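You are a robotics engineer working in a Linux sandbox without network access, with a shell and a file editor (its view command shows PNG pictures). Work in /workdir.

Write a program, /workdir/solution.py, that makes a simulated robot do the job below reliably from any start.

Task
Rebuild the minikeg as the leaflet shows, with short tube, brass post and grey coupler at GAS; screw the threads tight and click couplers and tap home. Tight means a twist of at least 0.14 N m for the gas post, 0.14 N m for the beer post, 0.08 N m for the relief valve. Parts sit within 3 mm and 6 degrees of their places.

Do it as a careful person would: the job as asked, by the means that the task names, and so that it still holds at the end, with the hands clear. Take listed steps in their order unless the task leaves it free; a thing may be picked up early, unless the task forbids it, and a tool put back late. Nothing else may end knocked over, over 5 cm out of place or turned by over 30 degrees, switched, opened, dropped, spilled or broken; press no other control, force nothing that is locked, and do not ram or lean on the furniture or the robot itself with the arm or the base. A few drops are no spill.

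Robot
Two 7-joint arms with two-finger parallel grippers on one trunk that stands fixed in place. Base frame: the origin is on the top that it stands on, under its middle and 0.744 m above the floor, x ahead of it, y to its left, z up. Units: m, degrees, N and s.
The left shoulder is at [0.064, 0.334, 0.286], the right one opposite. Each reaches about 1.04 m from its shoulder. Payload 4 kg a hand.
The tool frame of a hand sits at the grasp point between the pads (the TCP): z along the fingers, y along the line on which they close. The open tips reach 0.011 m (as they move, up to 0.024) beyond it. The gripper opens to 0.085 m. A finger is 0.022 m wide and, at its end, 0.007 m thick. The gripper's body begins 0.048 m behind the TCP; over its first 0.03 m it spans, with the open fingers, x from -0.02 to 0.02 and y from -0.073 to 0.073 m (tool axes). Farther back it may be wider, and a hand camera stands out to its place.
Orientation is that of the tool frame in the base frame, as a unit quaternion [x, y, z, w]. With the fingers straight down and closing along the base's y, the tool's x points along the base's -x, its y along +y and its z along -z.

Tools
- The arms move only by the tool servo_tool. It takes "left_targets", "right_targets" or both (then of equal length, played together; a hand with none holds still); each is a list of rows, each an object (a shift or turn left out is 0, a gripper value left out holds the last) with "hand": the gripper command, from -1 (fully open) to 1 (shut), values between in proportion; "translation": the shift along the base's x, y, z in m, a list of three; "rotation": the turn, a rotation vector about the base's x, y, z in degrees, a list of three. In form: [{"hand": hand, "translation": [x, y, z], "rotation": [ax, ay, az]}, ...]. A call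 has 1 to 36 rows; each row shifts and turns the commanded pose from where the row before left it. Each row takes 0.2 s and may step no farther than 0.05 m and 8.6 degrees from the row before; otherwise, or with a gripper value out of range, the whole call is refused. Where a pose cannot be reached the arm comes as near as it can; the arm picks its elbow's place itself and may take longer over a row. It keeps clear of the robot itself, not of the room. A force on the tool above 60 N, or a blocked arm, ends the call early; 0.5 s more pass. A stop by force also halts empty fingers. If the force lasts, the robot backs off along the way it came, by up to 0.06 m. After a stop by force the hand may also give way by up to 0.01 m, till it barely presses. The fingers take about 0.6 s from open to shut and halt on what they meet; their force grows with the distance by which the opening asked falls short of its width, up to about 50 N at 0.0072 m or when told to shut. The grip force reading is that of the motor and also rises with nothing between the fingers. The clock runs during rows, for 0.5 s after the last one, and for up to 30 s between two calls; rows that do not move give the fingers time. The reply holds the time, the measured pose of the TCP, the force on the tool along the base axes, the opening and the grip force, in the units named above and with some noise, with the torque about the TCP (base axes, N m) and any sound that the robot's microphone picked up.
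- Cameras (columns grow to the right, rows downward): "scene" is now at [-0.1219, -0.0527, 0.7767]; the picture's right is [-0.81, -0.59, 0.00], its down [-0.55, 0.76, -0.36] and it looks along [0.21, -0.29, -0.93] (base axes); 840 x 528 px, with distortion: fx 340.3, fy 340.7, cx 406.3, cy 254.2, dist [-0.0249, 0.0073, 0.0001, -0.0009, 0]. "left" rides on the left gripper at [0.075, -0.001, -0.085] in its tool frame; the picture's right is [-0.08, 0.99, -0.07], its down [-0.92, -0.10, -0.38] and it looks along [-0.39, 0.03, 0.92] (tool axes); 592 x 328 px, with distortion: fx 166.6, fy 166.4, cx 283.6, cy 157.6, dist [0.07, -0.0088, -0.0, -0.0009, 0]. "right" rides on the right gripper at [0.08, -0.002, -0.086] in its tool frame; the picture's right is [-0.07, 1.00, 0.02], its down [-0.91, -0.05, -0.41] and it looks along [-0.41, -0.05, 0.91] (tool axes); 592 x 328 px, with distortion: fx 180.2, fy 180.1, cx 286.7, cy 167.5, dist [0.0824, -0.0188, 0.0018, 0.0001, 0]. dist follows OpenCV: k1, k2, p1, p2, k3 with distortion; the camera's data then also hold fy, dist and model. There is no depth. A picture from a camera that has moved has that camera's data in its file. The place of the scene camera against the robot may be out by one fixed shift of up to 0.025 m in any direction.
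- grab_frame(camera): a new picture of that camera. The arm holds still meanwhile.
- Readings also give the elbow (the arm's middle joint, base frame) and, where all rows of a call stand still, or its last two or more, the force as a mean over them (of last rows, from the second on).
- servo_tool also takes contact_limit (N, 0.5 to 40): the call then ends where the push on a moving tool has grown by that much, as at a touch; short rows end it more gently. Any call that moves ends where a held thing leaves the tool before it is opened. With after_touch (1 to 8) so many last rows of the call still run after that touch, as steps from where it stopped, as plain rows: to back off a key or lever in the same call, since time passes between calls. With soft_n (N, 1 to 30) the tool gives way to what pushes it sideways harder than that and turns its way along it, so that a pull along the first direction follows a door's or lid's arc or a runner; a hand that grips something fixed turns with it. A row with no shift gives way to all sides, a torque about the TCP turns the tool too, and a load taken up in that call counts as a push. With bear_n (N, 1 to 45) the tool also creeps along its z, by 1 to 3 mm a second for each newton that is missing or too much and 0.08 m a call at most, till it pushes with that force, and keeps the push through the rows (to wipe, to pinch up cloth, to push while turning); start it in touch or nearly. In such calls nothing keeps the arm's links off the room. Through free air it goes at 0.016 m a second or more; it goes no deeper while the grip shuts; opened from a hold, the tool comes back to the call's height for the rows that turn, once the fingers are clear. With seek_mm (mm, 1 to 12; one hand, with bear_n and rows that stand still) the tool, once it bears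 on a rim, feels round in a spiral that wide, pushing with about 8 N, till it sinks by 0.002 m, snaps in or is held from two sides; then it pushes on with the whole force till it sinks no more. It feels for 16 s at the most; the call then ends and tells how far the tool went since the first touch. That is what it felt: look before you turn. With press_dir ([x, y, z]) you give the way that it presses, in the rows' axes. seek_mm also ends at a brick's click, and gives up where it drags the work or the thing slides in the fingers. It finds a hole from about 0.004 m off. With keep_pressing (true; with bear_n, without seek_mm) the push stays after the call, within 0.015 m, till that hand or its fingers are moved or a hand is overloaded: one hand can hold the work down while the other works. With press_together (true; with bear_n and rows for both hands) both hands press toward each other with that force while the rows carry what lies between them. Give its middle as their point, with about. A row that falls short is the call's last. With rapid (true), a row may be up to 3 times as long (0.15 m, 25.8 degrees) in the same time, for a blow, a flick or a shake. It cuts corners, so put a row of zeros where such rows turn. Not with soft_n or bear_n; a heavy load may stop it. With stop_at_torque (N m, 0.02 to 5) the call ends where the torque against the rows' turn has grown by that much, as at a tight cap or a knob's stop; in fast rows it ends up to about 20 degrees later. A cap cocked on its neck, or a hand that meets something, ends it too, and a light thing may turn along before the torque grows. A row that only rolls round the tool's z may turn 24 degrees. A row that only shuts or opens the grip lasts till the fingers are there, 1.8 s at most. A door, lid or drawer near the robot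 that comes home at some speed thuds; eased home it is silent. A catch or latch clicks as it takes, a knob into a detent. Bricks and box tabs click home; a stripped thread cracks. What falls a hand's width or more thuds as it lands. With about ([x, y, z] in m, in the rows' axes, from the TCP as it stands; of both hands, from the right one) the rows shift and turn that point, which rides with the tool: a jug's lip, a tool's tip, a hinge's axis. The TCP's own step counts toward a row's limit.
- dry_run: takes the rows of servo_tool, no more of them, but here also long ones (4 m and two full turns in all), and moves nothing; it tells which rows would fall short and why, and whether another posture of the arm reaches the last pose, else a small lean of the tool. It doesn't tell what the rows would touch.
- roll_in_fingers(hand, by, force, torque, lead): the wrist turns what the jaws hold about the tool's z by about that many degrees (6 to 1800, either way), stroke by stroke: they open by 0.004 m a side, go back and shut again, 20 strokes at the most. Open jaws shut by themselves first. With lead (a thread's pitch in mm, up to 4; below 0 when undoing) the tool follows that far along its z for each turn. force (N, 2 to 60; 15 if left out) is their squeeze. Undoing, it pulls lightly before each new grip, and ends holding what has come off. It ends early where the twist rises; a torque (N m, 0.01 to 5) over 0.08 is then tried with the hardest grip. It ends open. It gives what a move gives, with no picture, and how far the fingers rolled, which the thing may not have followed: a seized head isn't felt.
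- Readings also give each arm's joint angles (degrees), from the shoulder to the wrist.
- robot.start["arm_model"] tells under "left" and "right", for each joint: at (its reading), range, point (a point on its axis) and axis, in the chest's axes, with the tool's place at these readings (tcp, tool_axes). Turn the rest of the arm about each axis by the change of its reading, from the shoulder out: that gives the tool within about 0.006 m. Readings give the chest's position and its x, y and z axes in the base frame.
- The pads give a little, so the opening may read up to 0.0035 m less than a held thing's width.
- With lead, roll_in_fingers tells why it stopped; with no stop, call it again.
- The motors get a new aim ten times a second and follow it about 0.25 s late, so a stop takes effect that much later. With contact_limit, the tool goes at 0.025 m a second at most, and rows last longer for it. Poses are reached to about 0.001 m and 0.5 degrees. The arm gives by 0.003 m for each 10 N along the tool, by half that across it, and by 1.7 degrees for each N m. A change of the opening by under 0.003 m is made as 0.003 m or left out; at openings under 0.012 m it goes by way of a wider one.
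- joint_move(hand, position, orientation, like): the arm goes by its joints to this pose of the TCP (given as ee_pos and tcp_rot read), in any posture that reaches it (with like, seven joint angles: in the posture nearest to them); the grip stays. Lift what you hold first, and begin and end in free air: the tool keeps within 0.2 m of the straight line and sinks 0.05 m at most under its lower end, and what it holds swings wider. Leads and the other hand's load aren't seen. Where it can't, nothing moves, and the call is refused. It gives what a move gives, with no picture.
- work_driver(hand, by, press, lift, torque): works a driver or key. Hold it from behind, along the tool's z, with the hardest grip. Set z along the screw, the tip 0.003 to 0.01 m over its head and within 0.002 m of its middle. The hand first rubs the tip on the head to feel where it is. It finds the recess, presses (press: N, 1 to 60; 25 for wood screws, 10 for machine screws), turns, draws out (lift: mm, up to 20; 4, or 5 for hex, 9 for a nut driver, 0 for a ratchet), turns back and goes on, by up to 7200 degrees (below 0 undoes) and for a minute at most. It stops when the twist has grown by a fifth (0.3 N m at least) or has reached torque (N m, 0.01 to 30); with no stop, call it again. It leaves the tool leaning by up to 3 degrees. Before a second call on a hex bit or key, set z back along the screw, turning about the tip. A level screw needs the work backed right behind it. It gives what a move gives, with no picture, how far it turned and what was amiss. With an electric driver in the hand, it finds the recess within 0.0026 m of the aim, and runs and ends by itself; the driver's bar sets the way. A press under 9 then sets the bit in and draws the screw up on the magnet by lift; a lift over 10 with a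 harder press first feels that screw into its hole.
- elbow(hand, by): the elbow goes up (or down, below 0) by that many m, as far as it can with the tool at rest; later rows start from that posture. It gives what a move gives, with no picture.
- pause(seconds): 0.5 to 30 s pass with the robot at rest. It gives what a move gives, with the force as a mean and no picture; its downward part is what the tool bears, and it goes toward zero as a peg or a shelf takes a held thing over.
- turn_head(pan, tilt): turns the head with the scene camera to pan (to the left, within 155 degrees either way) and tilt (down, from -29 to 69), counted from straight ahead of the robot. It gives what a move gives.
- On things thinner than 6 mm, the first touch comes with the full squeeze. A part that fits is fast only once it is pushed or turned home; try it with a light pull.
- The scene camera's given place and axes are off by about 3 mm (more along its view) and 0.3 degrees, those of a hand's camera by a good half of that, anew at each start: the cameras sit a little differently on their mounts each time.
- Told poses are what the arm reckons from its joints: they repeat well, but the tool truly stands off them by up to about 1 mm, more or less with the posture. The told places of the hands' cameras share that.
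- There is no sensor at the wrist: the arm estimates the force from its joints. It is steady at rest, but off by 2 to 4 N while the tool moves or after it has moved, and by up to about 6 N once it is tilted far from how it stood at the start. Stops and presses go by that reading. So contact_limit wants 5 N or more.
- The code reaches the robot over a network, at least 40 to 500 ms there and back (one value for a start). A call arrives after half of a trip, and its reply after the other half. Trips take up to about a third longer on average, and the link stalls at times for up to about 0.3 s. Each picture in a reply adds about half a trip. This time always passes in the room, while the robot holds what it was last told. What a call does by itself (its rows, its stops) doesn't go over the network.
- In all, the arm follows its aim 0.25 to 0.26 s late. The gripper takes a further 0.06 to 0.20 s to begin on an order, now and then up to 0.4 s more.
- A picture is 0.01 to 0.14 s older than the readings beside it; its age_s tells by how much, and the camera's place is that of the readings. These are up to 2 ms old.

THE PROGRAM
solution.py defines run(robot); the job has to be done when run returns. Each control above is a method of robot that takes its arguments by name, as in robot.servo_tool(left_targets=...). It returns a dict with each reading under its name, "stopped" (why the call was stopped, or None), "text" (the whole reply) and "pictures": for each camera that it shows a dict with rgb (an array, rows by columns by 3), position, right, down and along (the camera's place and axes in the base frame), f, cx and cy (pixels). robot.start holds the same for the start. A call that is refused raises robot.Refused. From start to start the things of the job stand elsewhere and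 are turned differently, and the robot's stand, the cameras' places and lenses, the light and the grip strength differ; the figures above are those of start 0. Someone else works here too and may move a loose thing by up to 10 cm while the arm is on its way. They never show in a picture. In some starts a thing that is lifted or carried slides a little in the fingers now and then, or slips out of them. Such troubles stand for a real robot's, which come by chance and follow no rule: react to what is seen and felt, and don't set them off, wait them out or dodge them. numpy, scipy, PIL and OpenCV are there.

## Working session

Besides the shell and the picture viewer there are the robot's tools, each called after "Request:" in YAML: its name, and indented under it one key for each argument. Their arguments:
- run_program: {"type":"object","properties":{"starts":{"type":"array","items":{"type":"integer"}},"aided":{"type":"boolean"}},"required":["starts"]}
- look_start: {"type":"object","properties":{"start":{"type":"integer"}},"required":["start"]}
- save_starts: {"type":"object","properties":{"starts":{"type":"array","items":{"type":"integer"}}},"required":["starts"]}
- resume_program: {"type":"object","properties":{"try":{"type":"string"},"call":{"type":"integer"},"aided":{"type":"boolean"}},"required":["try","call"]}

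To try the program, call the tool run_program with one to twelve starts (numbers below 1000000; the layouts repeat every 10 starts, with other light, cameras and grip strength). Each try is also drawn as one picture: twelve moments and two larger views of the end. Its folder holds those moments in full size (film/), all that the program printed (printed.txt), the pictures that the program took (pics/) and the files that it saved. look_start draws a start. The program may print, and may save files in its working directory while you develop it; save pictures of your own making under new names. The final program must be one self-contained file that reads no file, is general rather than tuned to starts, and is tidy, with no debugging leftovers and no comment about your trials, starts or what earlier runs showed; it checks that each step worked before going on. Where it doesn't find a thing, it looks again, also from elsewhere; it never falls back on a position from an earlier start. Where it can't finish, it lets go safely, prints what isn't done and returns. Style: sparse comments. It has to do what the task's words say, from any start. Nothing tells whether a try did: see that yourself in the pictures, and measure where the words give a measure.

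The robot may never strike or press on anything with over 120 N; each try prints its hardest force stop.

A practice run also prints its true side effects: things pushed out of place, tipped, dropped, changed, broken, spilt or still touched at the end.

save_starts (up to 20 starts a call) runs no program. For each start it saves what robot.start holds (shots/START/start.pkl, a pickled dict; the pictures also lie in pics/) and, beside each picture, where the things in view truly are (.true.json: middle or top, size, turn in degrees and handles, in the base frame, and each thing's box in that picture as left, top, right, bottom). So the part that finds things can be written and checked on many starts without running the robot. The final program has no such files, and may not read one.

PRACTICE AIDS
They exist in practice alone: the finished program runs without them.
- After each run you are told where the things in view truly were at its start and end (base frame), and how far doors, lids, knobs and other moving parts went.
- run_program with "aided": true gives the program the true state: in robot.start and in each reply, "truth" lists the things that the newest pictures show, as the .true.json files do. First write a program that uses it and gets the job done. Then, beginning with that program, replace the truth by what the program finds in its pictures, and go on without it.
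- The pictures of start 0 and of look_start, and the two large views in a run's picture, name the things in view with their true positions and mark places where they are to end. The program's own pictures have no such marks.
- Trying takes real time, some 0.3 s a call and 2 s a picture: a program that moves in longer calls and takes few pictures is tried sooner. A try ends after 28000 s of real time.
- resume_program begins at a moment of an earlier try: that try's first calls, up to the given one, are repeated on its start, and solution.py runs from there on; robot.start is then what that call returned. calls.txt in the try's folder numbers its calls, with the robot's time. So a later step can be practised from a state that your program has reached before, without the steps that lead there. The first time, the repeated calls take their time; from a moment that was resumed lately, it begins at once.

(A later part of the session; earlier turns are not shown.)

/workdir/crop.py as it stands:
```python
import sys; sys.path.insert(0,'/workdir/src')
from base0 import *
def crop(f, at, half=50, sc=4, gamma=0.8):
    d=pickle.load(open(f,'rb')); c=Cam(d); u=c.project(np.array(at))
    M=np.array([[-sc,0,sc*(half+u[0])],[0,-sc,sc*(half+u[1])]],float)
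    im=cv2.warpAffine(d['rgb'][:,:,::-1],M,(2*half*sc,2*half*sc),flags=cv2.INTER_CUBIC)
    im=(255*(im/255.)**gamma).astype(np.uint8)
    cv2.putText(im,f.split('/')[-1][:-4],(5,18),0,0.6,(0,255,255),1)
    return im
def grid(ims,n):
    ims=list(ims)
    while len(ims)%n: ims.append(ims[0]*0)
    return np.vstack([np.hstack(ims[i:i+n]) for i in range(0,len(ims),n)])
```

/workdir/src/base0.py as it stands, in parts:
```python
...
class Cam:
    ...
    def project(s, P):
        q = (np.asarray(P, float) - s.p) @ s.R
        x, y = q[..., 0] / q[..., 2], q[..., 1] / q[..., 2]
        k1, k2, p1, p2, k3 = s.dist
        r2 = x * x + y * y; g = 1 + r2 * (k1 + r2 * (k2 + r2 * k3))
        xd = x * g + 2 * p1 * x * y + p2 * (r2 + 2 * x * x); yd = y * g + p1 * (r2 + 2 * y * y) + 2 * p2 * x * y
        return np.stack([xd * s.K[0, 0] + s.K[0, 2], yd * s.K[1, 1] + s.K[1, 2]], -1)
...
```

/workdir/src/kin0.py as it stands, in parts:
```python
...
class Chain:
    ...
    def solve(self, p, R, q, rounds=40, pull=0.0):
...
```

View /workdir/v/a.png

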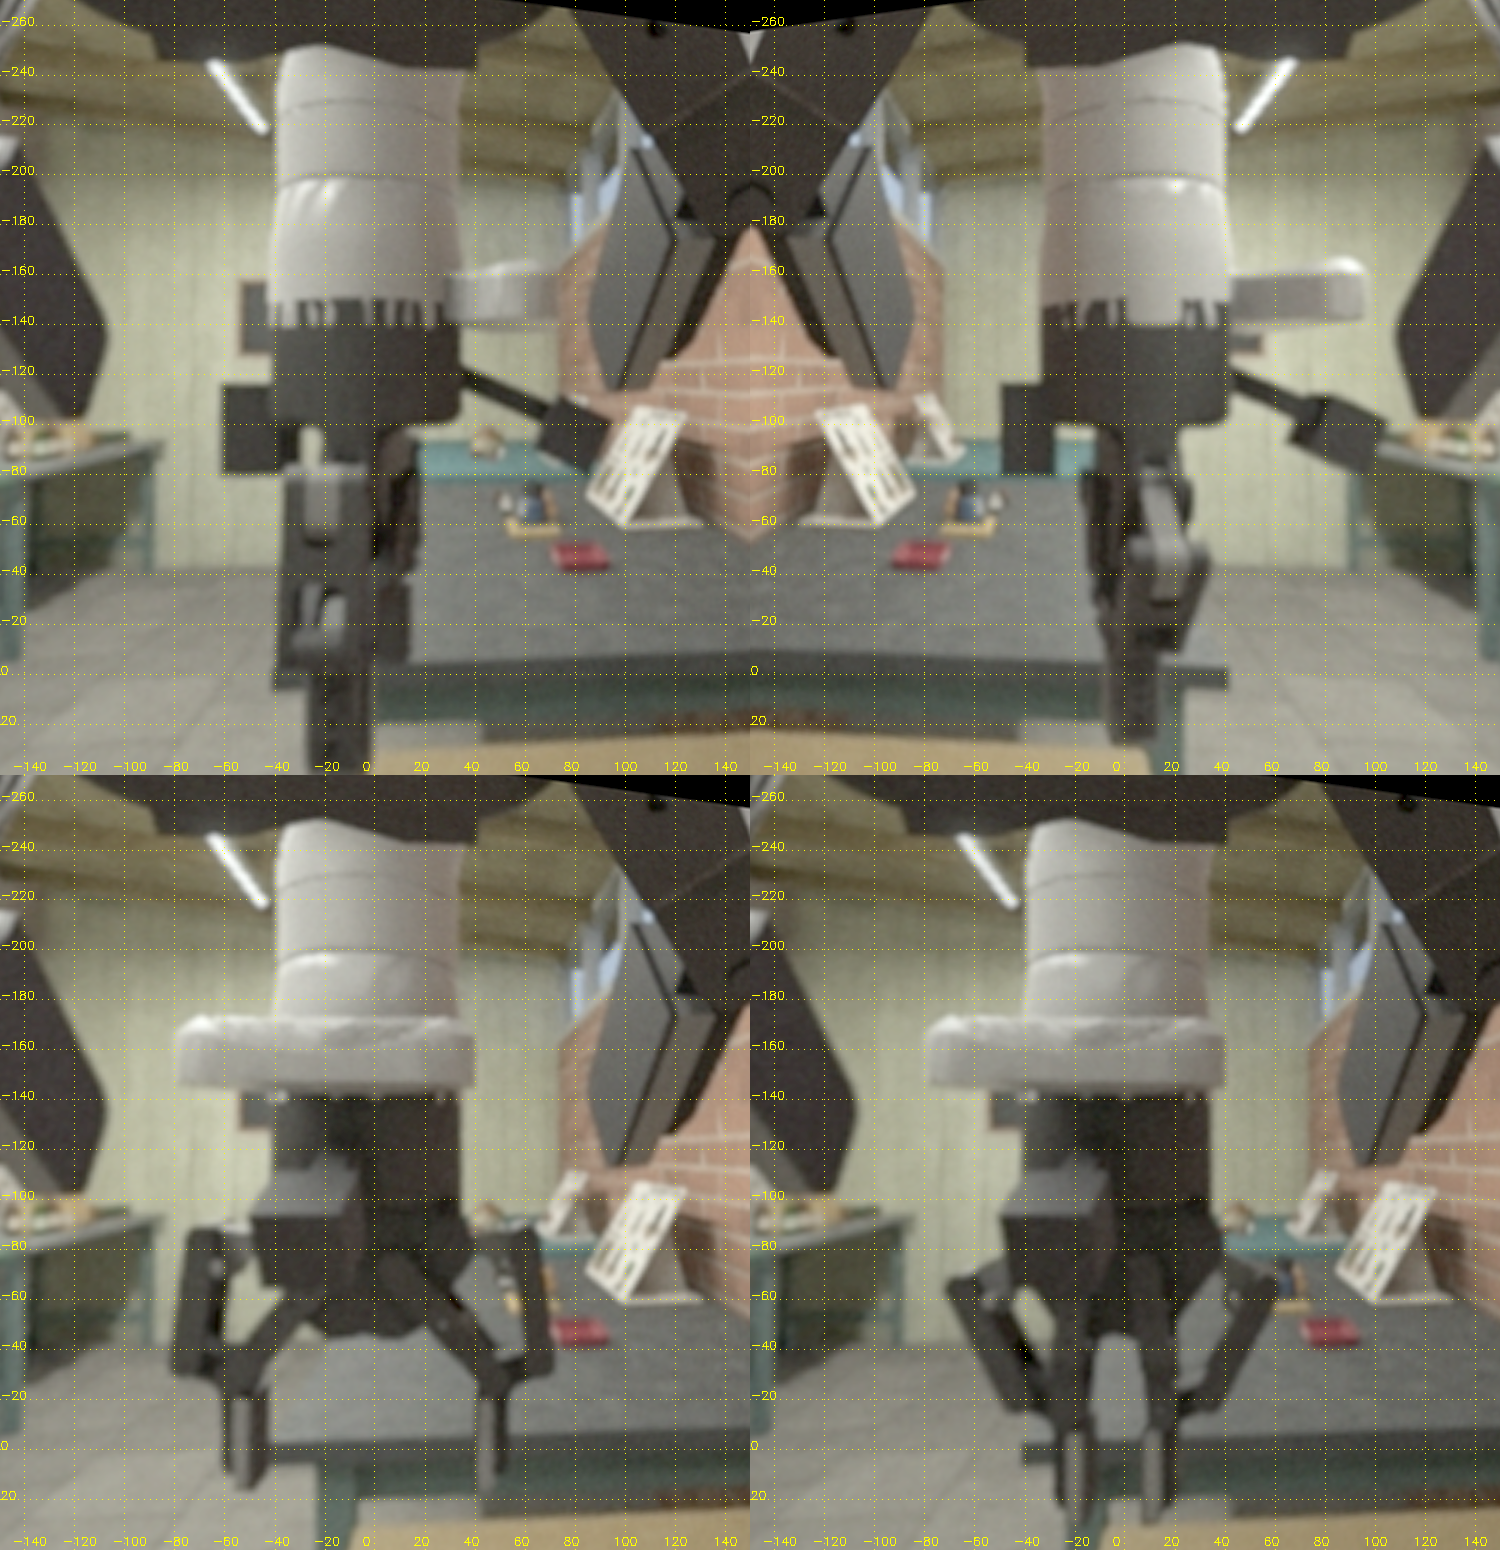

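View /workdir/v/b.png

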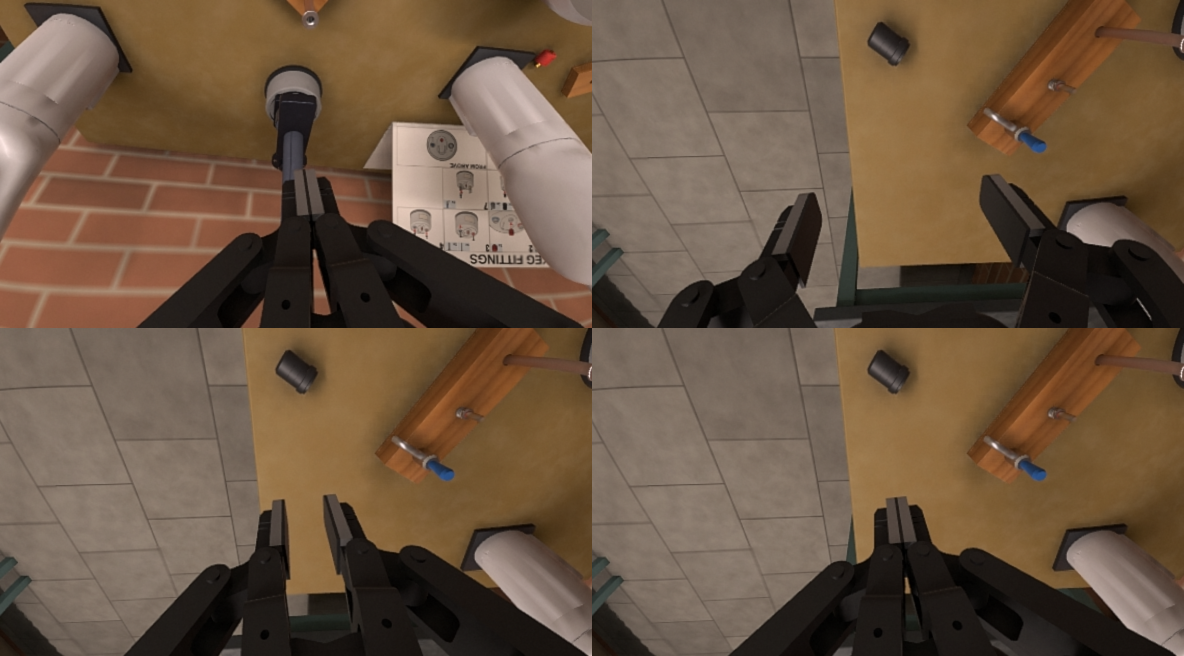

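```bash
cd /workdir
python3 -c "
from crop import *
def ortho(c,z=0,res=0.004):
    x,y=np.meshgrid(np.arange(0.9,-0.6,-res),np.arange(0.7,-1.2,-res),indexing='ij')
    P=np.stack([x,y,x*0+z],-1); uv=c.project(P).astype(np.float32)
    q=(P-c.p)@c.R; bad=(q[...,2]<0.1)|(np.hypot(q[...,0],q[...,1])>1.7*q[...,2]); uv[bad]=-5
    im=cv2.remap(c.rgb[:,:,::-1],uv[...,0],uv[...,1],cv2.INTER_LINEAR)
    return im
def gridl(im,res=0.004):
    for k in np.arange(-0.4,0.9,0.2):
        r=int(round((0.9-k)/res)); im[r,::4]=(0,255,255); cv2.putText(im,'%.1f'%k,(0,r),0,0.35,(0,255,255),1)
    for k in np.arange(-1,0.7,0.2):
        r=int(round((0.7-k)/res)); im[::4,r]=(0,255,255); cv2.putText(im,'%.1f'%k,(r,10),0,0.35,(0,255,255),1)
    return im
L=[]
for s in range(10):
    L.append(gridl(ortho(Cam(pickle.load(open(f'shots/{s}/start.pkl','rb'))['pictures']['scene']))))
for n in ['scene-60','scene-130']:
    L.append(gridl(ortho(Cam(pickle.load(open(f'runs/005_start1/{n}.pkl','rb'))))))
cv2.imwrite('v/a.png',grid(L,4))
import json
for s in range(20):
    d=pickle.load(open(f'shots/{s}/start.pkl','rb')); print(s,d['head pan, tilt'],d['left_ee_pos'],d['right_ee_pos'],[ (round(p['f']),np.round(Rot.from_quat(d[k+'_tcp_rot']).inv().apply(p['position']-np.array(d[k+'_ee_pos'])),3).tolist(),np.round(Rot.from_quat(d[k+'_tcp_rot']).inv().apply(p['along']),2).tolist()) for k,p in d['pictures'].items() if k!='scene'], round(d['pictures']['scene']['f']))
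"
```

```text
0 [-54.1, 68.8] [0.4552, -0.0653, 0.4008] [0.3886, -0.5113, 0.3795] [(180, [0.08, -0.003, -0.086], [-0.41, -0.05, 0.91]), (167, [0.074, -0.0, -0.086], [-0.39, 0.03, 0.92])] 340
1 [-22.4, 62.4] [0.4595, -0.0037, 0.3978] [0.4628, -0.5511, 0.3009] [(192, [0.078, 0.004, -0.083], [-0.51, -0.04, 0.86]), (231, [0.081, -0.001, -0.086], [-0.5, -0.02, 0.86])] 406
2 [-31.5, 61.9] [0.4522, -0.0823, 0.2718] [0.4123, -0.6295, 0.2916] [(194, [0.072, -0.004, -0.081], [-0.4, -0.07, 0.92]), (204, [0.076, -0.003, -0.085], [-0.48, -0.01, 0.88])] 478
3 [4.8, 68.8] [0.4596, -0.0115, 0.4039] [0.3478, -0.4853, 0.3675] [(187, [0.076, -0.003, -0.083], [-0.48, -0.02, 0.88]), (179, [0.073, -0.005, -0.084], [-0.49, 0.04, 0.87])] 420
4 [-22.4, 61.7] [0.4565, -0.056, 0.3664] [0.3984, -0.4415, 0.3273] [(195, [0.082, 0.001, -0.086], [-0.45, 0.04, 0.89]), (154, [0.071, -0.004, -0.082], [-0.47, 0.02, 0.88])] 415
5 [-23.8, 62.8] [0.5434, -0.0043, 0.3049] [0.4707, -0.5824, 0.3136] [(171, [0.083, -0.006, -0.086], [-0.43, 0.02, 0.9]), (165, [0.073, 0.005, -0.082], [-0.36, 0.05, 0.93])] 396
6 [-37.8, 59.9] [0.454, -0.0717, 0.3973] [0.4312, -0.4552, 0.3499] [(174, [0.077, 0.001, -0.082], [-0.35, 0.07, 0.93]), (207, [0.073, 0.002, -0.087], [-0.36, 0.06, 0.93])] 431
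7 [-26.6, 60.7] [0.4522, -0.0854, 0.3187] [0.4042, -0.4791, 0.3532] [(205, [0.074, -0.002, -0.082], [-0.42, 0.04, 0.9]), (172, [0.082, 0.001, -0.087], [-0.42, 0.04, 0.91])] 458
8 [-20.7, 59.8] [0.5437, -0.0219, 0.2937] [0.4215, -0.5384, 0.376] [(194, [0.073, 0.001, -0.081], [-0.49, -0.01, 0.87]), (190, [0.078, -0.004, -0.087], [-0.47, -0.03, 0.88])] 463
9 [-34.1, 66.1] [0.4563, -0.0575, 0.4002] [0.3827, -0.4965, 0.3957] [(201, [0.078, 0.005, -0.086], [-0.47, -0.03, 0.88]), (211, [0.072, 0.002, -0.082], [-0.47, 0.01, 0.89])] 377
10 [-48.6, 66.8] [0.4563, -0.0557, 0.4006] [0.3679, -0.5075, 0.3719] [(153, [0.08, -0.001, -0.085], [-0.39, -0.06, 0.92]), (210, [0.072, 0.005, -0.081], [-0.48, 0.02, 0.88])] 369
11 [-26.3, 60.2] [0.5436, -0.0094, 0.323] [0.1717, -0.6612, 0.3165] [(225, [0.082, 0.003, -0.084], [-0.5, -0.03, 0.87]), (211, [0.076, 0.0, -0.088], [-0.45, 0.07, 0.89])] 430
12 [-35.8, 56.2] [0.4593, -0.0248, 0.3844] [0.4074, -0.4769, 0.3107] [(158, [0.078, 0.002, -0.084], [-0.43, 0.06, 0.9]), (174, [0.075, -0.003, -0.086], [-0.37, 0.0, 0.93])] 454
13 [2.6, 68.8] [0.4559, -0.0591, 0.3947] [0.4222, -0.492, 0.3625] [(174, [0.075, 0.003, -0.081], [-0.49, -0.01, 0.87]), (153, [0.083, 0.001, -0.088], [-0.43, 0.04, 0.9])] 450
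14 [-41.8, 66.2] [0.4535, -0.0809, 0.3392] [0.3786, -0.4992, 0.3643] [(190, [0.078, -0.007, -0.08], [-0.42, 0.01, 0.91]), (168, [0.076, 0.0, -0.087], [-0.45, 0.06, 0.89])] 466
15 [-44.0, 62.7] [0.5366, -0.0864, 0.2729] [0.3786, -0.5005, 0.3412] [(163, [0.074, -0.005, -0.084], [-0.47, -0.05, 0.88]), (187, [0.083, -0.003, -0.087], [-0.48, -0.04, 0.88])] 388
16 [-25.5, 67.9] [0.4565, -0.0585, 0.4003] [0.3812, -0.5727, 0.3774] [(171, [0.08, -0.004, -0.084], [-0.38, -0.06, 0.92]), (179, [0.078, -0.0, -0.088], [-0.43, -0.04, 0.9])] 440
17 [-40.9, 55.7] [0.5358, -0.0918, 0.2729] [0.4092, -0.6314, 0.2958] [(199, [0.077, 0.004, -0.081], [-0.37, -0.06, 0.93]), (169, [0.079, -0.004, -0.081], [-0.48, -0.03, 0.88])] 372
18 [-34.5, 64.1] [0.4599, -0.0163, 0.3779] [0.2111, -0.7809, 0.2941] [(176, [0.08, -0.007, -0.081], [-0.49, -0.06, 0.87]), (185, [0.077, 0.004, -0.088], [-0.41, -0.05, 0.91])] 483
19 [-26.6, 61.0] [0.4549, -0.069, 0.4] [0.383, -0.444, 0.3561] [(198, [0.08, -0.004, -0.083], [-0.4, -0.05, 0.91]), (192, [0.078, 0.002, -0.086], [-0.45, 0.03, 0.89])] 396
```

View /workdir/v/a.png

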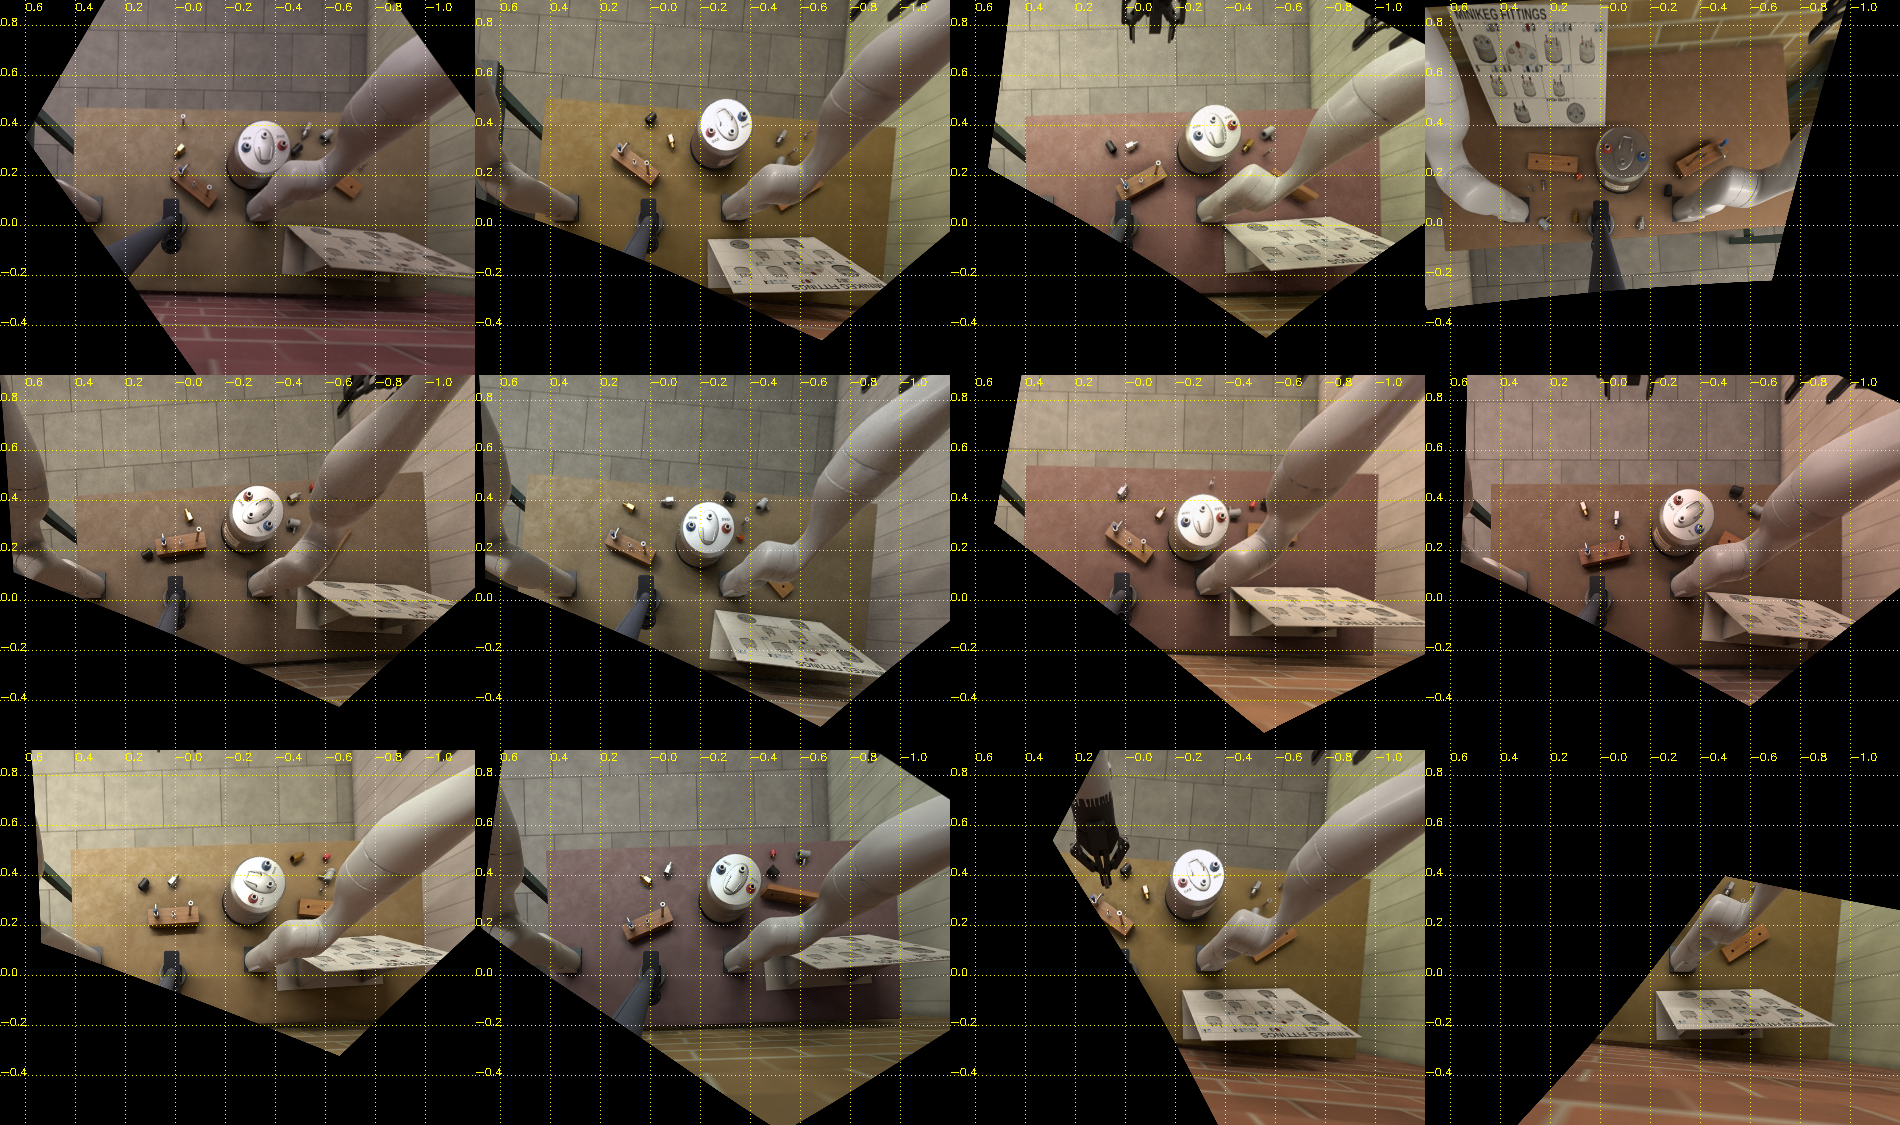

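```bash
cd /workdir
cat > src/10_geometry.py <<'EOF'
"""Rebuilds the minikeg: relief valve, dip tubes, poppets, posts, couplers and tap."""
from dataclasses import dataclass, field

import cv2
import numpy as np
from scipy.spatial.transform import Rotation

MM = 0.001
UP = np.array([0.0, 0.0, 1.0])


class Trouble(Exception):
    """A step did not work out."""


# ---------------------------------------------------------------- geometry

def unit(v):
    v = np.asarray(v, float)
    return v / np.linalg.norm(v, axis=-1, keepdims=True)


def pose(at=(0, 0, 0), turn=(0, 0, 0)):
    """4x4 transform from a position and a rotation vector in radians."""
    T = np.eye(4)
    T[:3, :3] = cv2.Rodrigues(np.asarray(turn, float))[0]
    T[:3, 3] = at
    return T


def spin(axis, degrees):
    return pose(turn=np.radians(degrees) * np.eye(3)['xyz'.index(axis)])


def raised(T, height):
    return pose(height * UP) @ T


def apply(T, points):
    return np.asarray(points, float) @ T[:3, :3].T + T[:3, 3]


def inverse(T):
    return np.linalg.inv(T)


def turn_between(A, B):
    """Rotation vector that takes the orientation of A to that of B."""
    return Rotation.from_matrix(B[:3, :3] @ A[:3, :3].T).as_rotvec()


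def degrees_between(a, b):
    return np.degrees(np.arccos(np.clip(np.dot(unit(a), unit(b)), -1, 1)))


def heading(v):
    return np.degrees(np.arctan2(v[1], v[0]))


def flat_distance(a, b):
    return np.linalg.norm(np.asarray(a)[..., :2] - np.asarray(b)[..., :2], axis=-1)


class Solid:
    """Convex body turned from a profile of (height, radius) pairs in mm."""

    def __init__(self, profile, paint='steel', sides=28, place=np.eye(4), stretch=(1, 1), weight=1.0):
        height, radius = np.array(profile, float).T * MM
        angle = (np.arange(sides) + 0.5) * 2 * np.pi / sides
        radius = radius / np.cos(np.pi / sides) ** (1 if sides < 8 else 0.5)
        ring = np.stack([np.outer(radius, np.cos(angle)) * stretch[0], np.outer(radius, np.sin(angle)) * stretch[1],
                         np.repeat(height[:, None], sides, 1)], -1)
        ring = apply(place, ring)
        after = np.roll(ring, -1, 1)
        normals = unit(np.cross(after[:-1] - ring[:-1], ring[1:] - ring[:-1])).reshape(-1, 3)
        self.normals = np.vstack([normals, -place[:3, 2], place[:3, 2]])
        anchors = np.vstack([ring[:-1].reshape(-1, 3), ring[0, 0], ring[-1, 0]])
        self.offsets = (self.normals * anchors).sum(1)
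        face = np.arange(len(normals)).reshape(-1, sides)
        below = np.vstack([np.full(sides, len(normals)), face])
        above = np.vstack([face, np.full(sides, len(normals) + 1)])
        self.starts = np.vstack([ring.reshape(-1, 3), ring[:-1].reshape(-1, 3)])
        self.ends = np.vstack([after.reshape(-1, 3), ring[1:].reshape(-1, 3)])
        self.left = np.concatenate([below.ravel(), np.roll(face, 1, 1).ravel()])
        self.right = np.concatenate([above.ravel(), face.ravel()])
        self.sharp = (self.normals[self.left] * self.normals[self.right]).sum(1) < 0.75
        self.corners = ring.reshape(-1, 3)
        self.middle = self.corners.mean(0)
        self.paint, self.weight = paint, weight

    def crossing(self, eye, points):
        """Where the lines from the eye (0) through the points (1) enter the solid; inf if they miss it."""
        rate = (points - eye) @ self.normals.T
        with np.errstate(divide='ignore', invalid='ignore'):
            t = (self.offsets - self.normals @ eye) / rate
        enter = np.where(rate < 0, t, -np.inf).max(1)
        leave = np.where(rate > 0, t, np.inf).min(1)
        return np.where((enter < leave) & (leave > 0), enter, np.inf)


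def box(low, high, **more):
    low, high = np.array(low, float), np.array(high, float)
    centre = pose((low + high) / 2 * [MM, MM, 0])
    place = more.pop('place', np.eye(4)) @ centre
    return Solid([(low[2], 1), (high[2], 1)], sides=4, stretch=(high - low)[:2] / 2, place=place, **more)


def hole(height, radius, **more):
    return Solid([(height - 0.05, radius), (height + 0.05, radius)], 'hole', **more)


def outline(solids, eye, spacing):
    """Visible edges of a body: points, directions, weights, and whether each borders on the background."""
    found = []
    for index, s in enumerate(solids):
        facing = s.normals @ eye > s.offsets
        rim = facing[s.left] != facing[s.right]
        shown = np.flatnonzero(rim | (facing[s.left] & s.sharp))
        span = s.ends[shown] - s.starts[shown]
        seen = np.linalg.norm(np.cross(span, unit(s.starts[shown] - eye)), axis=1)
        count = np.ceil(seen / spacing + 1e-9).astype(int)
        edge = np.repeat(np.arange(len(shown)), count)
        along = (np.arange(len(edge)) - (np.cumsum(count) - count)[edge] + 0.5) / count[edge]
        found.append(np.column_stack([s.starts[shown][edge] + along[:, None] * span[edge], unit(span)[edge],
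                                      (seen / count)[edge] * s.weight, rim[shown][edge], np.full(len(edge), index)]))
    found = np.vstack(found)
    found = found[found[:, 6] > 0.02 * spacing]
    points, owner = found[:, :3], found[:, 8]
    nearest = np.full(len(points), np.inf)
    for index, s in enumerate(solids):
        others = owner != index
        nearest[others] = np.minimum(nearest[others], s.crossing(eye, points[others]))
    keep = nearest > 1 - 1e-5
    outer = (found[:, 7] > 0) & np.isinf(nearest)
    return points[keep], found[keep, 3:6], found[keep, 6], outer[keep]
EOF
cat > src/30_vision.py <<'EOF'


# ---------------------------------------------------------------- pictures

def sample(image, uv):
    shape = uv.shape[:-1]
    flat = np.zeros((-(-int(np.prod(shape)) // 4096) * 4096 or 4096, 2), np.float32)
    flat[:np.prod(shape)] = uv.reshape(-1, 2)
    values = cv2.remap(image, flat.reshape(-1, 4096, 2), None, cv2.INTER_LINEAR)
    return values.reshape(len(flat), -1)[:np.prod(shape)].reshape(shape + image.shape[2:])


def blur(image, sigma):
    return cv2.GaussianBlur(image, (0, 0), sigma)


class View:
    """A picture with its camera, its colour edges and the solids known to hide parts of it."""

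    def __init__(self, picture, tool=None):
        u, _, vt = np.linalg.svd(np.column_stack([picture['right'], picture['down'], picture['along']]))
        self.T = pose(picture['position'])
        self.T[:3, :3] = u @ vt
        self.tool = tool
        self.focal = np.array([picture['f'], picture.get('fy', picture['f'])], float)
        self.centre = np.array([picture['cx'], picture['cy']], float)
        self.dist = np.array(picture.get('dist', np.zeros(5)), float)
        self.rgb = np.asarray(picture['rgb'], np.float32)[..., :3]
        self.size = np.array(self.rgb.shape[1::-1])
        self.usable = np.zeros(self.rgb.shape[:2], np.float32)
        self.usable[3:-3, 3:-3] = 1
        self.widest = np.linalg.norm(self.undistort(np.array([[0, 0], [1, 0], [0, 1], [1, 1]]) * self.size), axis=1).max()
        self.tensor = self.edge_tensor()

    @property
    def eye(self):
        return self.T[:3, 3]

    def edge_tensor(self):
        """Per pixel, the xx, xy and yy energy of sharp colour edges in units of the picture's grain."""
        mix = np.array([[1, 1, 1], [1, -1, 0], [1, 1, -2]], np.float32) / np.sqrt([[3], [2], [6]], dtype=np.float32)
        image = self.rgb @ mix.T
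        level = np.sqrt(blur(image[..., 0], 5) + 25)[..., None]

        def slopes(sigma):
            smooth = blur(image, sigma)
            return [cv2.Sobel(smooth, cv2.CV_32F, *d, ksize=1) / level for d in ((1, 0), (0, 1))]
        (gx, gy), (wx, wy) = slopes(0.9), slopes(3.0)
        grain = np.median(np.hypot(gx - wx, gy - wy).reshape(-1, 3), axis=0)
        grain = np.hypot(grain, np.array([0.16, 0.07, 0.07], np.float32))
        gx, gy, wx, wy = gx / grain, gy / grain, wx / grain, wy / grain
        tensor = np.stack([(gx * gx).sum(2), (gx * gy).sum(2), (gy * gy).sum(2)], -1)
        broad = np.sqrt((wx * wx + wy * wy).sum(2) / (tensor[..., 0] + tensor[..., 2] + 1e-6))
        return tensor * (np.clip(1.1 - broad, 0, 0.7) ** 2 / 0.49)[..., None]

    def undistort(self, uv):
        K = np.array([[self.focal[0], 0, self.centre[0]], [0, self.focal[1], self.centre[1]], [0, 0, 1]])
        uv = np.asarray(uv, float).reshape(-1, 1, 2)
        return cv2.undistortPointsIter(uv, K, self.dist, None, None, (3, 40, 1e-6)).reshape(-1, 2)

    def rays(self, uv):
        flat = self.undistort(uv)
        return unit(np.column_stack([flat, np.ones(len(flat))]) @ self.T[:3, :3].T)

    def at_height(self, uv, z):
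        rays = self.rays(uv)
        return self.eye + rays * (z - self.eye[2]) / np.minimum(rays[:, 2:], -1e-3)

    def project(self, points):
        local = (np.asarray(points, float) - self.eye) @ self.T[:3, :3]
        depth = np.maximum(local[..., 2], np.hypot(local[..., 0], local[..., 1]) / (1.15 * self.widest) + 1e-9)
        x, y = local[..., 0] / depth, local[..., 1] / depth
        k1, k2, p1, p2, k3 = self.dist
        r2 = x * x + y * y
        gain = 1 + r2 * (k1 + r2 * (k2 + r2 * k3))
        bent = np.stack([x * gain + 2 * p1 * x * y + p2 * (r2 + 2 * x * x),
                         y * gain + 2 * p2 * x * y + p1 * (r2 + 2 * y * y)], -1)
        return np.where((depth > local[..., 2])[..., None], -1e3, bent * self.focal + self.centre)

    def scale(self, point):
        """Pixels a metre at this point."""
        return self.focal[0] / max((point - self.eye) @ self.T[:3, 2], 0.02)

    def edges_of(self, solids, T, step=2.0):
        """A body's outline in this picture: points on the body, pixels, normals, weights, outer or not."""
        scale = self.scale(apply(T, solids[0].middle))
        points, directions, weights, outer = outline(solids, apply(inverse(T), self.eye), step / scale)
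        uv = self.project(apply(T, points))
        along = self.project(apply(T, points + 1e-5 * directions)) - uv
        normals = unit(along[:, ::-1] * [1, -1] + 1e-12)
        return points, uv, normals, weights * scale * np.where(outer, 1, 0.6), outer

    def strength(self, uv, normals):
        """Strength of the edges at these pixels that run across the normals."""
        xx, xy, yy = np.moveaxis(sample(self.tensor, uv), -1, 0)
        nx, ny = normals[..., 0], normals[..., 1]
        return np.sqrt(np.maximum((xx - yy) * (nx * nx - ny * ny) + 4 * xy * nx * ny, 0))

    def nearest_edges(self, uv, normals, reach):
        """Offset along each normal to the likeliest edge, and how sure that edge is (0 to 1)."""
        offsets = np.arange(-np.ceil(reach) - 0.5, np.ceil(reach) + 0.6, 0.5)
        profile = self.strength(uv[:, None] + offsets[:, None] * normals[:, None], normals[:, None])
        before, peak, after = profile[:, :-2], profile[:, 1:-1], profile[:, 2:]
        where = offsets[1:-1] + 0.25 * (after - before) / np.maximum(2 * peak - before - after, 1e-6)
        sure = np.where((peak > before) & (peak >= after), peak ** 2 / (peak ** 2 + 12), 0)
        best = (sure * np.exp(-(np.clip(where, -99, 99) / reach) ** 2)).argmax(1)[:, None]
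        sure = np.take_along_axis(sure, best, 1)[:, 0]
        return np.where(sure > 0, np.take_along_axis(where, best, 1)[:, 0], 0), sure


def refine(views, solids, place, spread, reaches=(4, 3, 2, 1.5, 1.2)):
    """Fits place(x, view), the pose of a body, to the edges; x starts at zero and is held there by its spread."""
    spread = np.asarray(spread, float)
    x = np.zeros(len(spread))
    for reach in reaches:
        rows, misses, trust = [], [], []
        for view in views:
            points, uv, normals, weights, _ = view.edges_of(solids, place(x, view))
            offset, sure = view.nearest_edges(uv, normals, reach)
            moved = [view.project(apply(place(x + dx, view), points)) - uv for dx in np.diag(spread * 1e-3)]
            rows.append(1e3 * (np.array(moved) * normals).sum(-1).T)
            misses.append(offset)
            trust.append(sure * weights * (sample(view.usable, uv) > 0.9))
        J, miss, trust = np.vstack(rows), np.concatenate(misses), np.concatenate(trust)
        step = np.zeros(len(x))
        for width in (reach, reach / 2, reach / 3):
            w = 0.5 * trust / (1 + ((miss - J @ step) / width) ** 2)
            step = np.linalg.solve(J.T * w @ J + np.eye(len(x)), J.T * w @ miss - x / spread)
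        x = x + step * spread
    return x


def support(views, solids, T):
    """Share of a body's visible outline that lies on edges, and the visible length in pixels."""
    gained = total = 0.0
    for view in views:
        _, uv, normals, weights, _ = view.edges_of(solids, T)
        offset, sure = view.nearest_edges(uv, normals, 1.5)
        weights = weights * (sample(view.usable, uv) > 0.9)
        gained += weights @ (sure * np.exp(-(offset / 1.2) ** 2))
        total += weights.sum()
    return gained / (total + 1e-9), total
EOF
cat > dev.py <<'EOF'
import glob, pickle, sys, os
for _f in sorted(glob.glob('/workdir/src/[1-8][0-9]_*.py')):
    exec(compile(open(_f).read(), _f, 'exec'))
def tool_of(r, h):
    T = pose(r[h + '_ee_pos']); T[:3, :3] = Rotation.from_quat(r[h + '_tcp_rot']).as_matrix(); return T
def load0(f, h):
    d = pickle.load(open(f, 'rb')); v = View(d, tool_of(d['read'], h) if h != 'scene' else None); v.d = d; return v
def overlay(v, items, at, half=45, sc=4, gamma=0.8, label='', flip=False, edges=False):
    u = v.project(np.array(at)); s = -sc if flip else sc
    M = np.array([[s, 0, sc * half - s * u[0]], [0, s, sc * half - s * u[1]]], float)
    src = v.rgb[:, :, ::-1]
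    if edges:
        e = v.tensor[..., 0] + v.tensor[..., 2]; src = np.repeat((255 * e / (e + 12))[..., None], 3, 2)
    im = cv2.warpAffine(np.ascontiguousarray(src), M, (int(2 * half * sc),) * 2, flags=cv2.INTER_CUBIC)
    im = (255 * np.clip(im / 255., 0, 1) ** gamma).astype(np.uint8)
    for solids, T in items:
        _, uv, n, w, outer = v.edges_of(solids, T)
        ok = sample(v.usable, uv) > 0.9
        for p, o, k in zip(uv @ M[:, :2].T + M[:, 2], outer, ok):
            x, y = np.round(p).astype(int)
            if 0 <= x < im.shape[1] - 1 and 0 <= y < im.shape[0] - 1: im[y:y + 1, x:x + 1] = ((0, 255, 0) if o else (255, 255, 0)) if k else (0, 0, 255)
    cv2.putText(im, label, (3, 14), 0, 0.45, (0, 255, 255), 1)
    return im
def grid(ims, n):
    ims = list(ims)
    while len(ims) % n: ims.append(ims[0] * 0)
    return np.vstack([np.hstack(ims[i:i + n]) for i in range(0, len(ims), n)])
EOF
cat > t1.py <<'EOF'
from dev import *
D='runs/004_start5/'
def dimfit(views, build, dims, T0, free, spread, n=8):
    """joint fit of pose and dimensions by finite differences on edge offsets"""
    from scipy.optimize import minimize
    names=list(free)
    def unpack(x):
        d=dict(dims); 
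        for k,v in zip(names,x[6:]): d[k]+=v
        T=pose(T0[:3,3]+x[:3]*MM)@pose(turn=np.radians(x[3:6]*2))@pose(-T0[:3,3])@T0
        return d,T
    def cost(x):
        d,T=unpack(x); s=build(**d); g=t=0
        for v in views:
            _,uv,nm,w,_=v.edges_of(s,T,1.0); e=v.strength(uv,nm); g+=w@np.log1p(e/3); t+=w.sum()
        return -g/t+0.002*np.sum((x[:6]/np.array(spread))**2)+0.0003*np.sum(x[6:]**2)
    r=minimize(cost,np.zeros(6+len(names)),method='Powell',options=dict(xtol=0.03,ftol=3e-4,maxfev=2500))
    d,T=unpack(r.x); print({k:round(float(v),1) for k,v in d.items()},np.round(r.x[:6],1),round(r.fun,3)); return build(**d),T
def lying(c,yaw,mid,tilt=90,roll=0): return pose(c)@spin('z',yaw)@spin('y',tilt)@spin('z',roll)@pose([0,0,-mid])
def post(h=28,sh=31,rs=12,rn=7.5,o=42.5,ch=2,bore=9.5,top=3): return [Solid([(0,13),(h,13)],sides=6),Solid([(h,rs),(sh-1,rs),(sh,rs-1)],weight=.5),Solid([(sh,rn),(48-ch,rn),(48,rn-ch)]),hole(0,bore),hole(48,top)]
def coup(c0=2,c1=10,r=15,ch=2,bore=8.5,bz=None,br=3.5):
    s=[Solid([(0,r),(42-ch,r),(42,r-ch)]),Solid([(c0,16.5),(c1,16.5)]),hole(0,bore)]
    if bz: s.append(Solid([(14,br),(35.5,br)],place=pose([0,0,bz*MM])@spin('y',90)))
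    return s
def valve(k0=9,k1=27,rs=4,ch=1.5,rp=2.5): return [Solid([(k0,10),(k1-ch,10),(k1,10-ch)]),Solid([(0,rs),(k0,rs)]),Solid([(k1,rp),(29,rp)])]
def tube(r=4,f=2,bore=3.2,R=8): return [Solid([(0,r),(44-f,r)]),Solid([(44-f,R),(44,R)]),hole(44,bore)]
def search(views,s,c,mid,tilt=90,rolls=(0,)):
    best=max((support(views,s,T2)[0],i,T2) for i,T in enumerate(lying(c,y,mid,tilt,r) for y in range(0,360,15) for r in rolls) for T2 in [(lambda x:pose(np.array(c)+x[:3])@spin('z',x[3])@pose(-np.array(c))@T)(refine(views,s,lambda x,v:pose(np.array(c)+x[:3])@spin('z',x[3])@pose(-np.array(c))@T,[.003,.003,.002,8],(6,4,3,2)))])
    print('axis heading',heading(best[2][:3,2]),'support',best[0]); return best[2]
if __name__=='__main__':
    L=[]
    for n,h,c,build,dims,mid,tilt,rolls in [
      ('gpost','left',[0.364,0.074,0.011],post,dict(h=28,sh=31,rs=12,rn=7.5,ch=2,bore=9.5,top=3),.024,90,(0,)),
      ('bpost','left',[0.385,-0.076,0.011],post,dict(h=28,sh=31,rs=12,rn=7.5,ch=2,bore=9.5,top=3),.024,90,(0,)),
      ('bcoup','right',[0.397,-0.319,0.014],coup,dict(c0=2,c1=10,r=15,ch=2),.021,93,(0,)),
      ('gcoup','right',[0.364,-0.454,0.0135],coup,dict(c0=2,c1=10,r=15,ch=2,bore=8.5,bz=33,br=3.5),.021,93,(-72,72)),
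      ('relief','right',[0.243,-0.364,0.008],valve,dict(k0=9,k1=27,rs=4,ch=1.5),.0145,90,(0,))]:
        V=[load0(f,h) for f in sorted(glob.glob(D+n+'[0-9].pkl'))]
        print(n); T=search(V,build(**dims),c,mid,tilt,rolls)
        s,T=dimfit(V,build,dims,T,dims,[2,2,2,1,1,2]); print(np.round(apply(T,[0,0,mid]),4),np.round(T[:3,2],3),np.round(T[:3,0],3))
        L+=[overlay(v,[(s,T)],c,40,4.5,flip=True,label=n) for v in V[:3]]
    L.append(overlay(V[0],[],c,40,4.5,flip=True,edges=True))
    cv2.imwrite('v/a.png',grid(L,5))
EOF
time python3 t1.py
```

```text
gpost
axis heading 61.35702184385349 support 0.5065478593301538
{'h': 29.4, 'sh': 29.2, 'rs': 12.2, 'rn': 6.5, 'ch': 0.0, 'bore': 12.8, 'top': 3.0} [ 0.6  0.2 -0.3  0.2 -1.3  1.1] -1.538
[0.362  0.075  0.0126] [0.444 0.895 0.028] [ 0.047  0.008 -0.999]
bpost
axis heading 97.67977145472628 support 0.45048734125067014
{'h': 27.2, 'sh': 31.3, 'rs': 13.4, 'rn': 6.9, 'ch': 0.8, 'bore': 9.5, 'top': 0.1} [ 0.1  0.1  0.2 -0.  -0.8 -0. ] -1.148
[ 0.3836 -0.0758  0.0115] [-0.132  0.991 -0.004] [ 0.028 -0.    -1.   ]
bcoup
axis heading -112.07702334842718 support 0.5755180934748623
{'c0': 1.3, 'c1': 10.2, 'r': 14.5, 'ch': 2.7} [-0.2  0.1  0.5  0.1  0.   0.1] -1.583
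[ 0.3969 -0.3235  0.0136] [-0.373 -0.926 -0.055] [ 0.019  0.052 -0.998]
gcoup
axis heading -42.93784119486178 support 0.38959808091029674
{'c0': 4.2, 'c1': 10.9, 'r': 14.6, 'ch': 3.1, 'bore': 10.7, 'bz': 31.0, 'br': 3.9} [ 0.5  0.2  0.4 -0.7 -0.1  0.6] -1.397
[ 0.3704 -0.4516  0.0136] [ 0.746 -0.665 -0.032] [-0.643 -0.707 -0.294]
relief
axis heading -119.08889069764643 support 0.6268716727594207
{'k0': 9.2, 'k1': 27.4, 'rs': 1.9, 'ch': 0.9} [ 1.1 -0.2 -1.  -0.3 -0.5 -1.3] -1.904
[ 0.2465 -0.3674  0.0059] [-0.526 -0.851  0.002] [ 0.017 -0.012 -1.   ]
real	0m19.177s
user	0m19.065s
sys	0m0.208s
```

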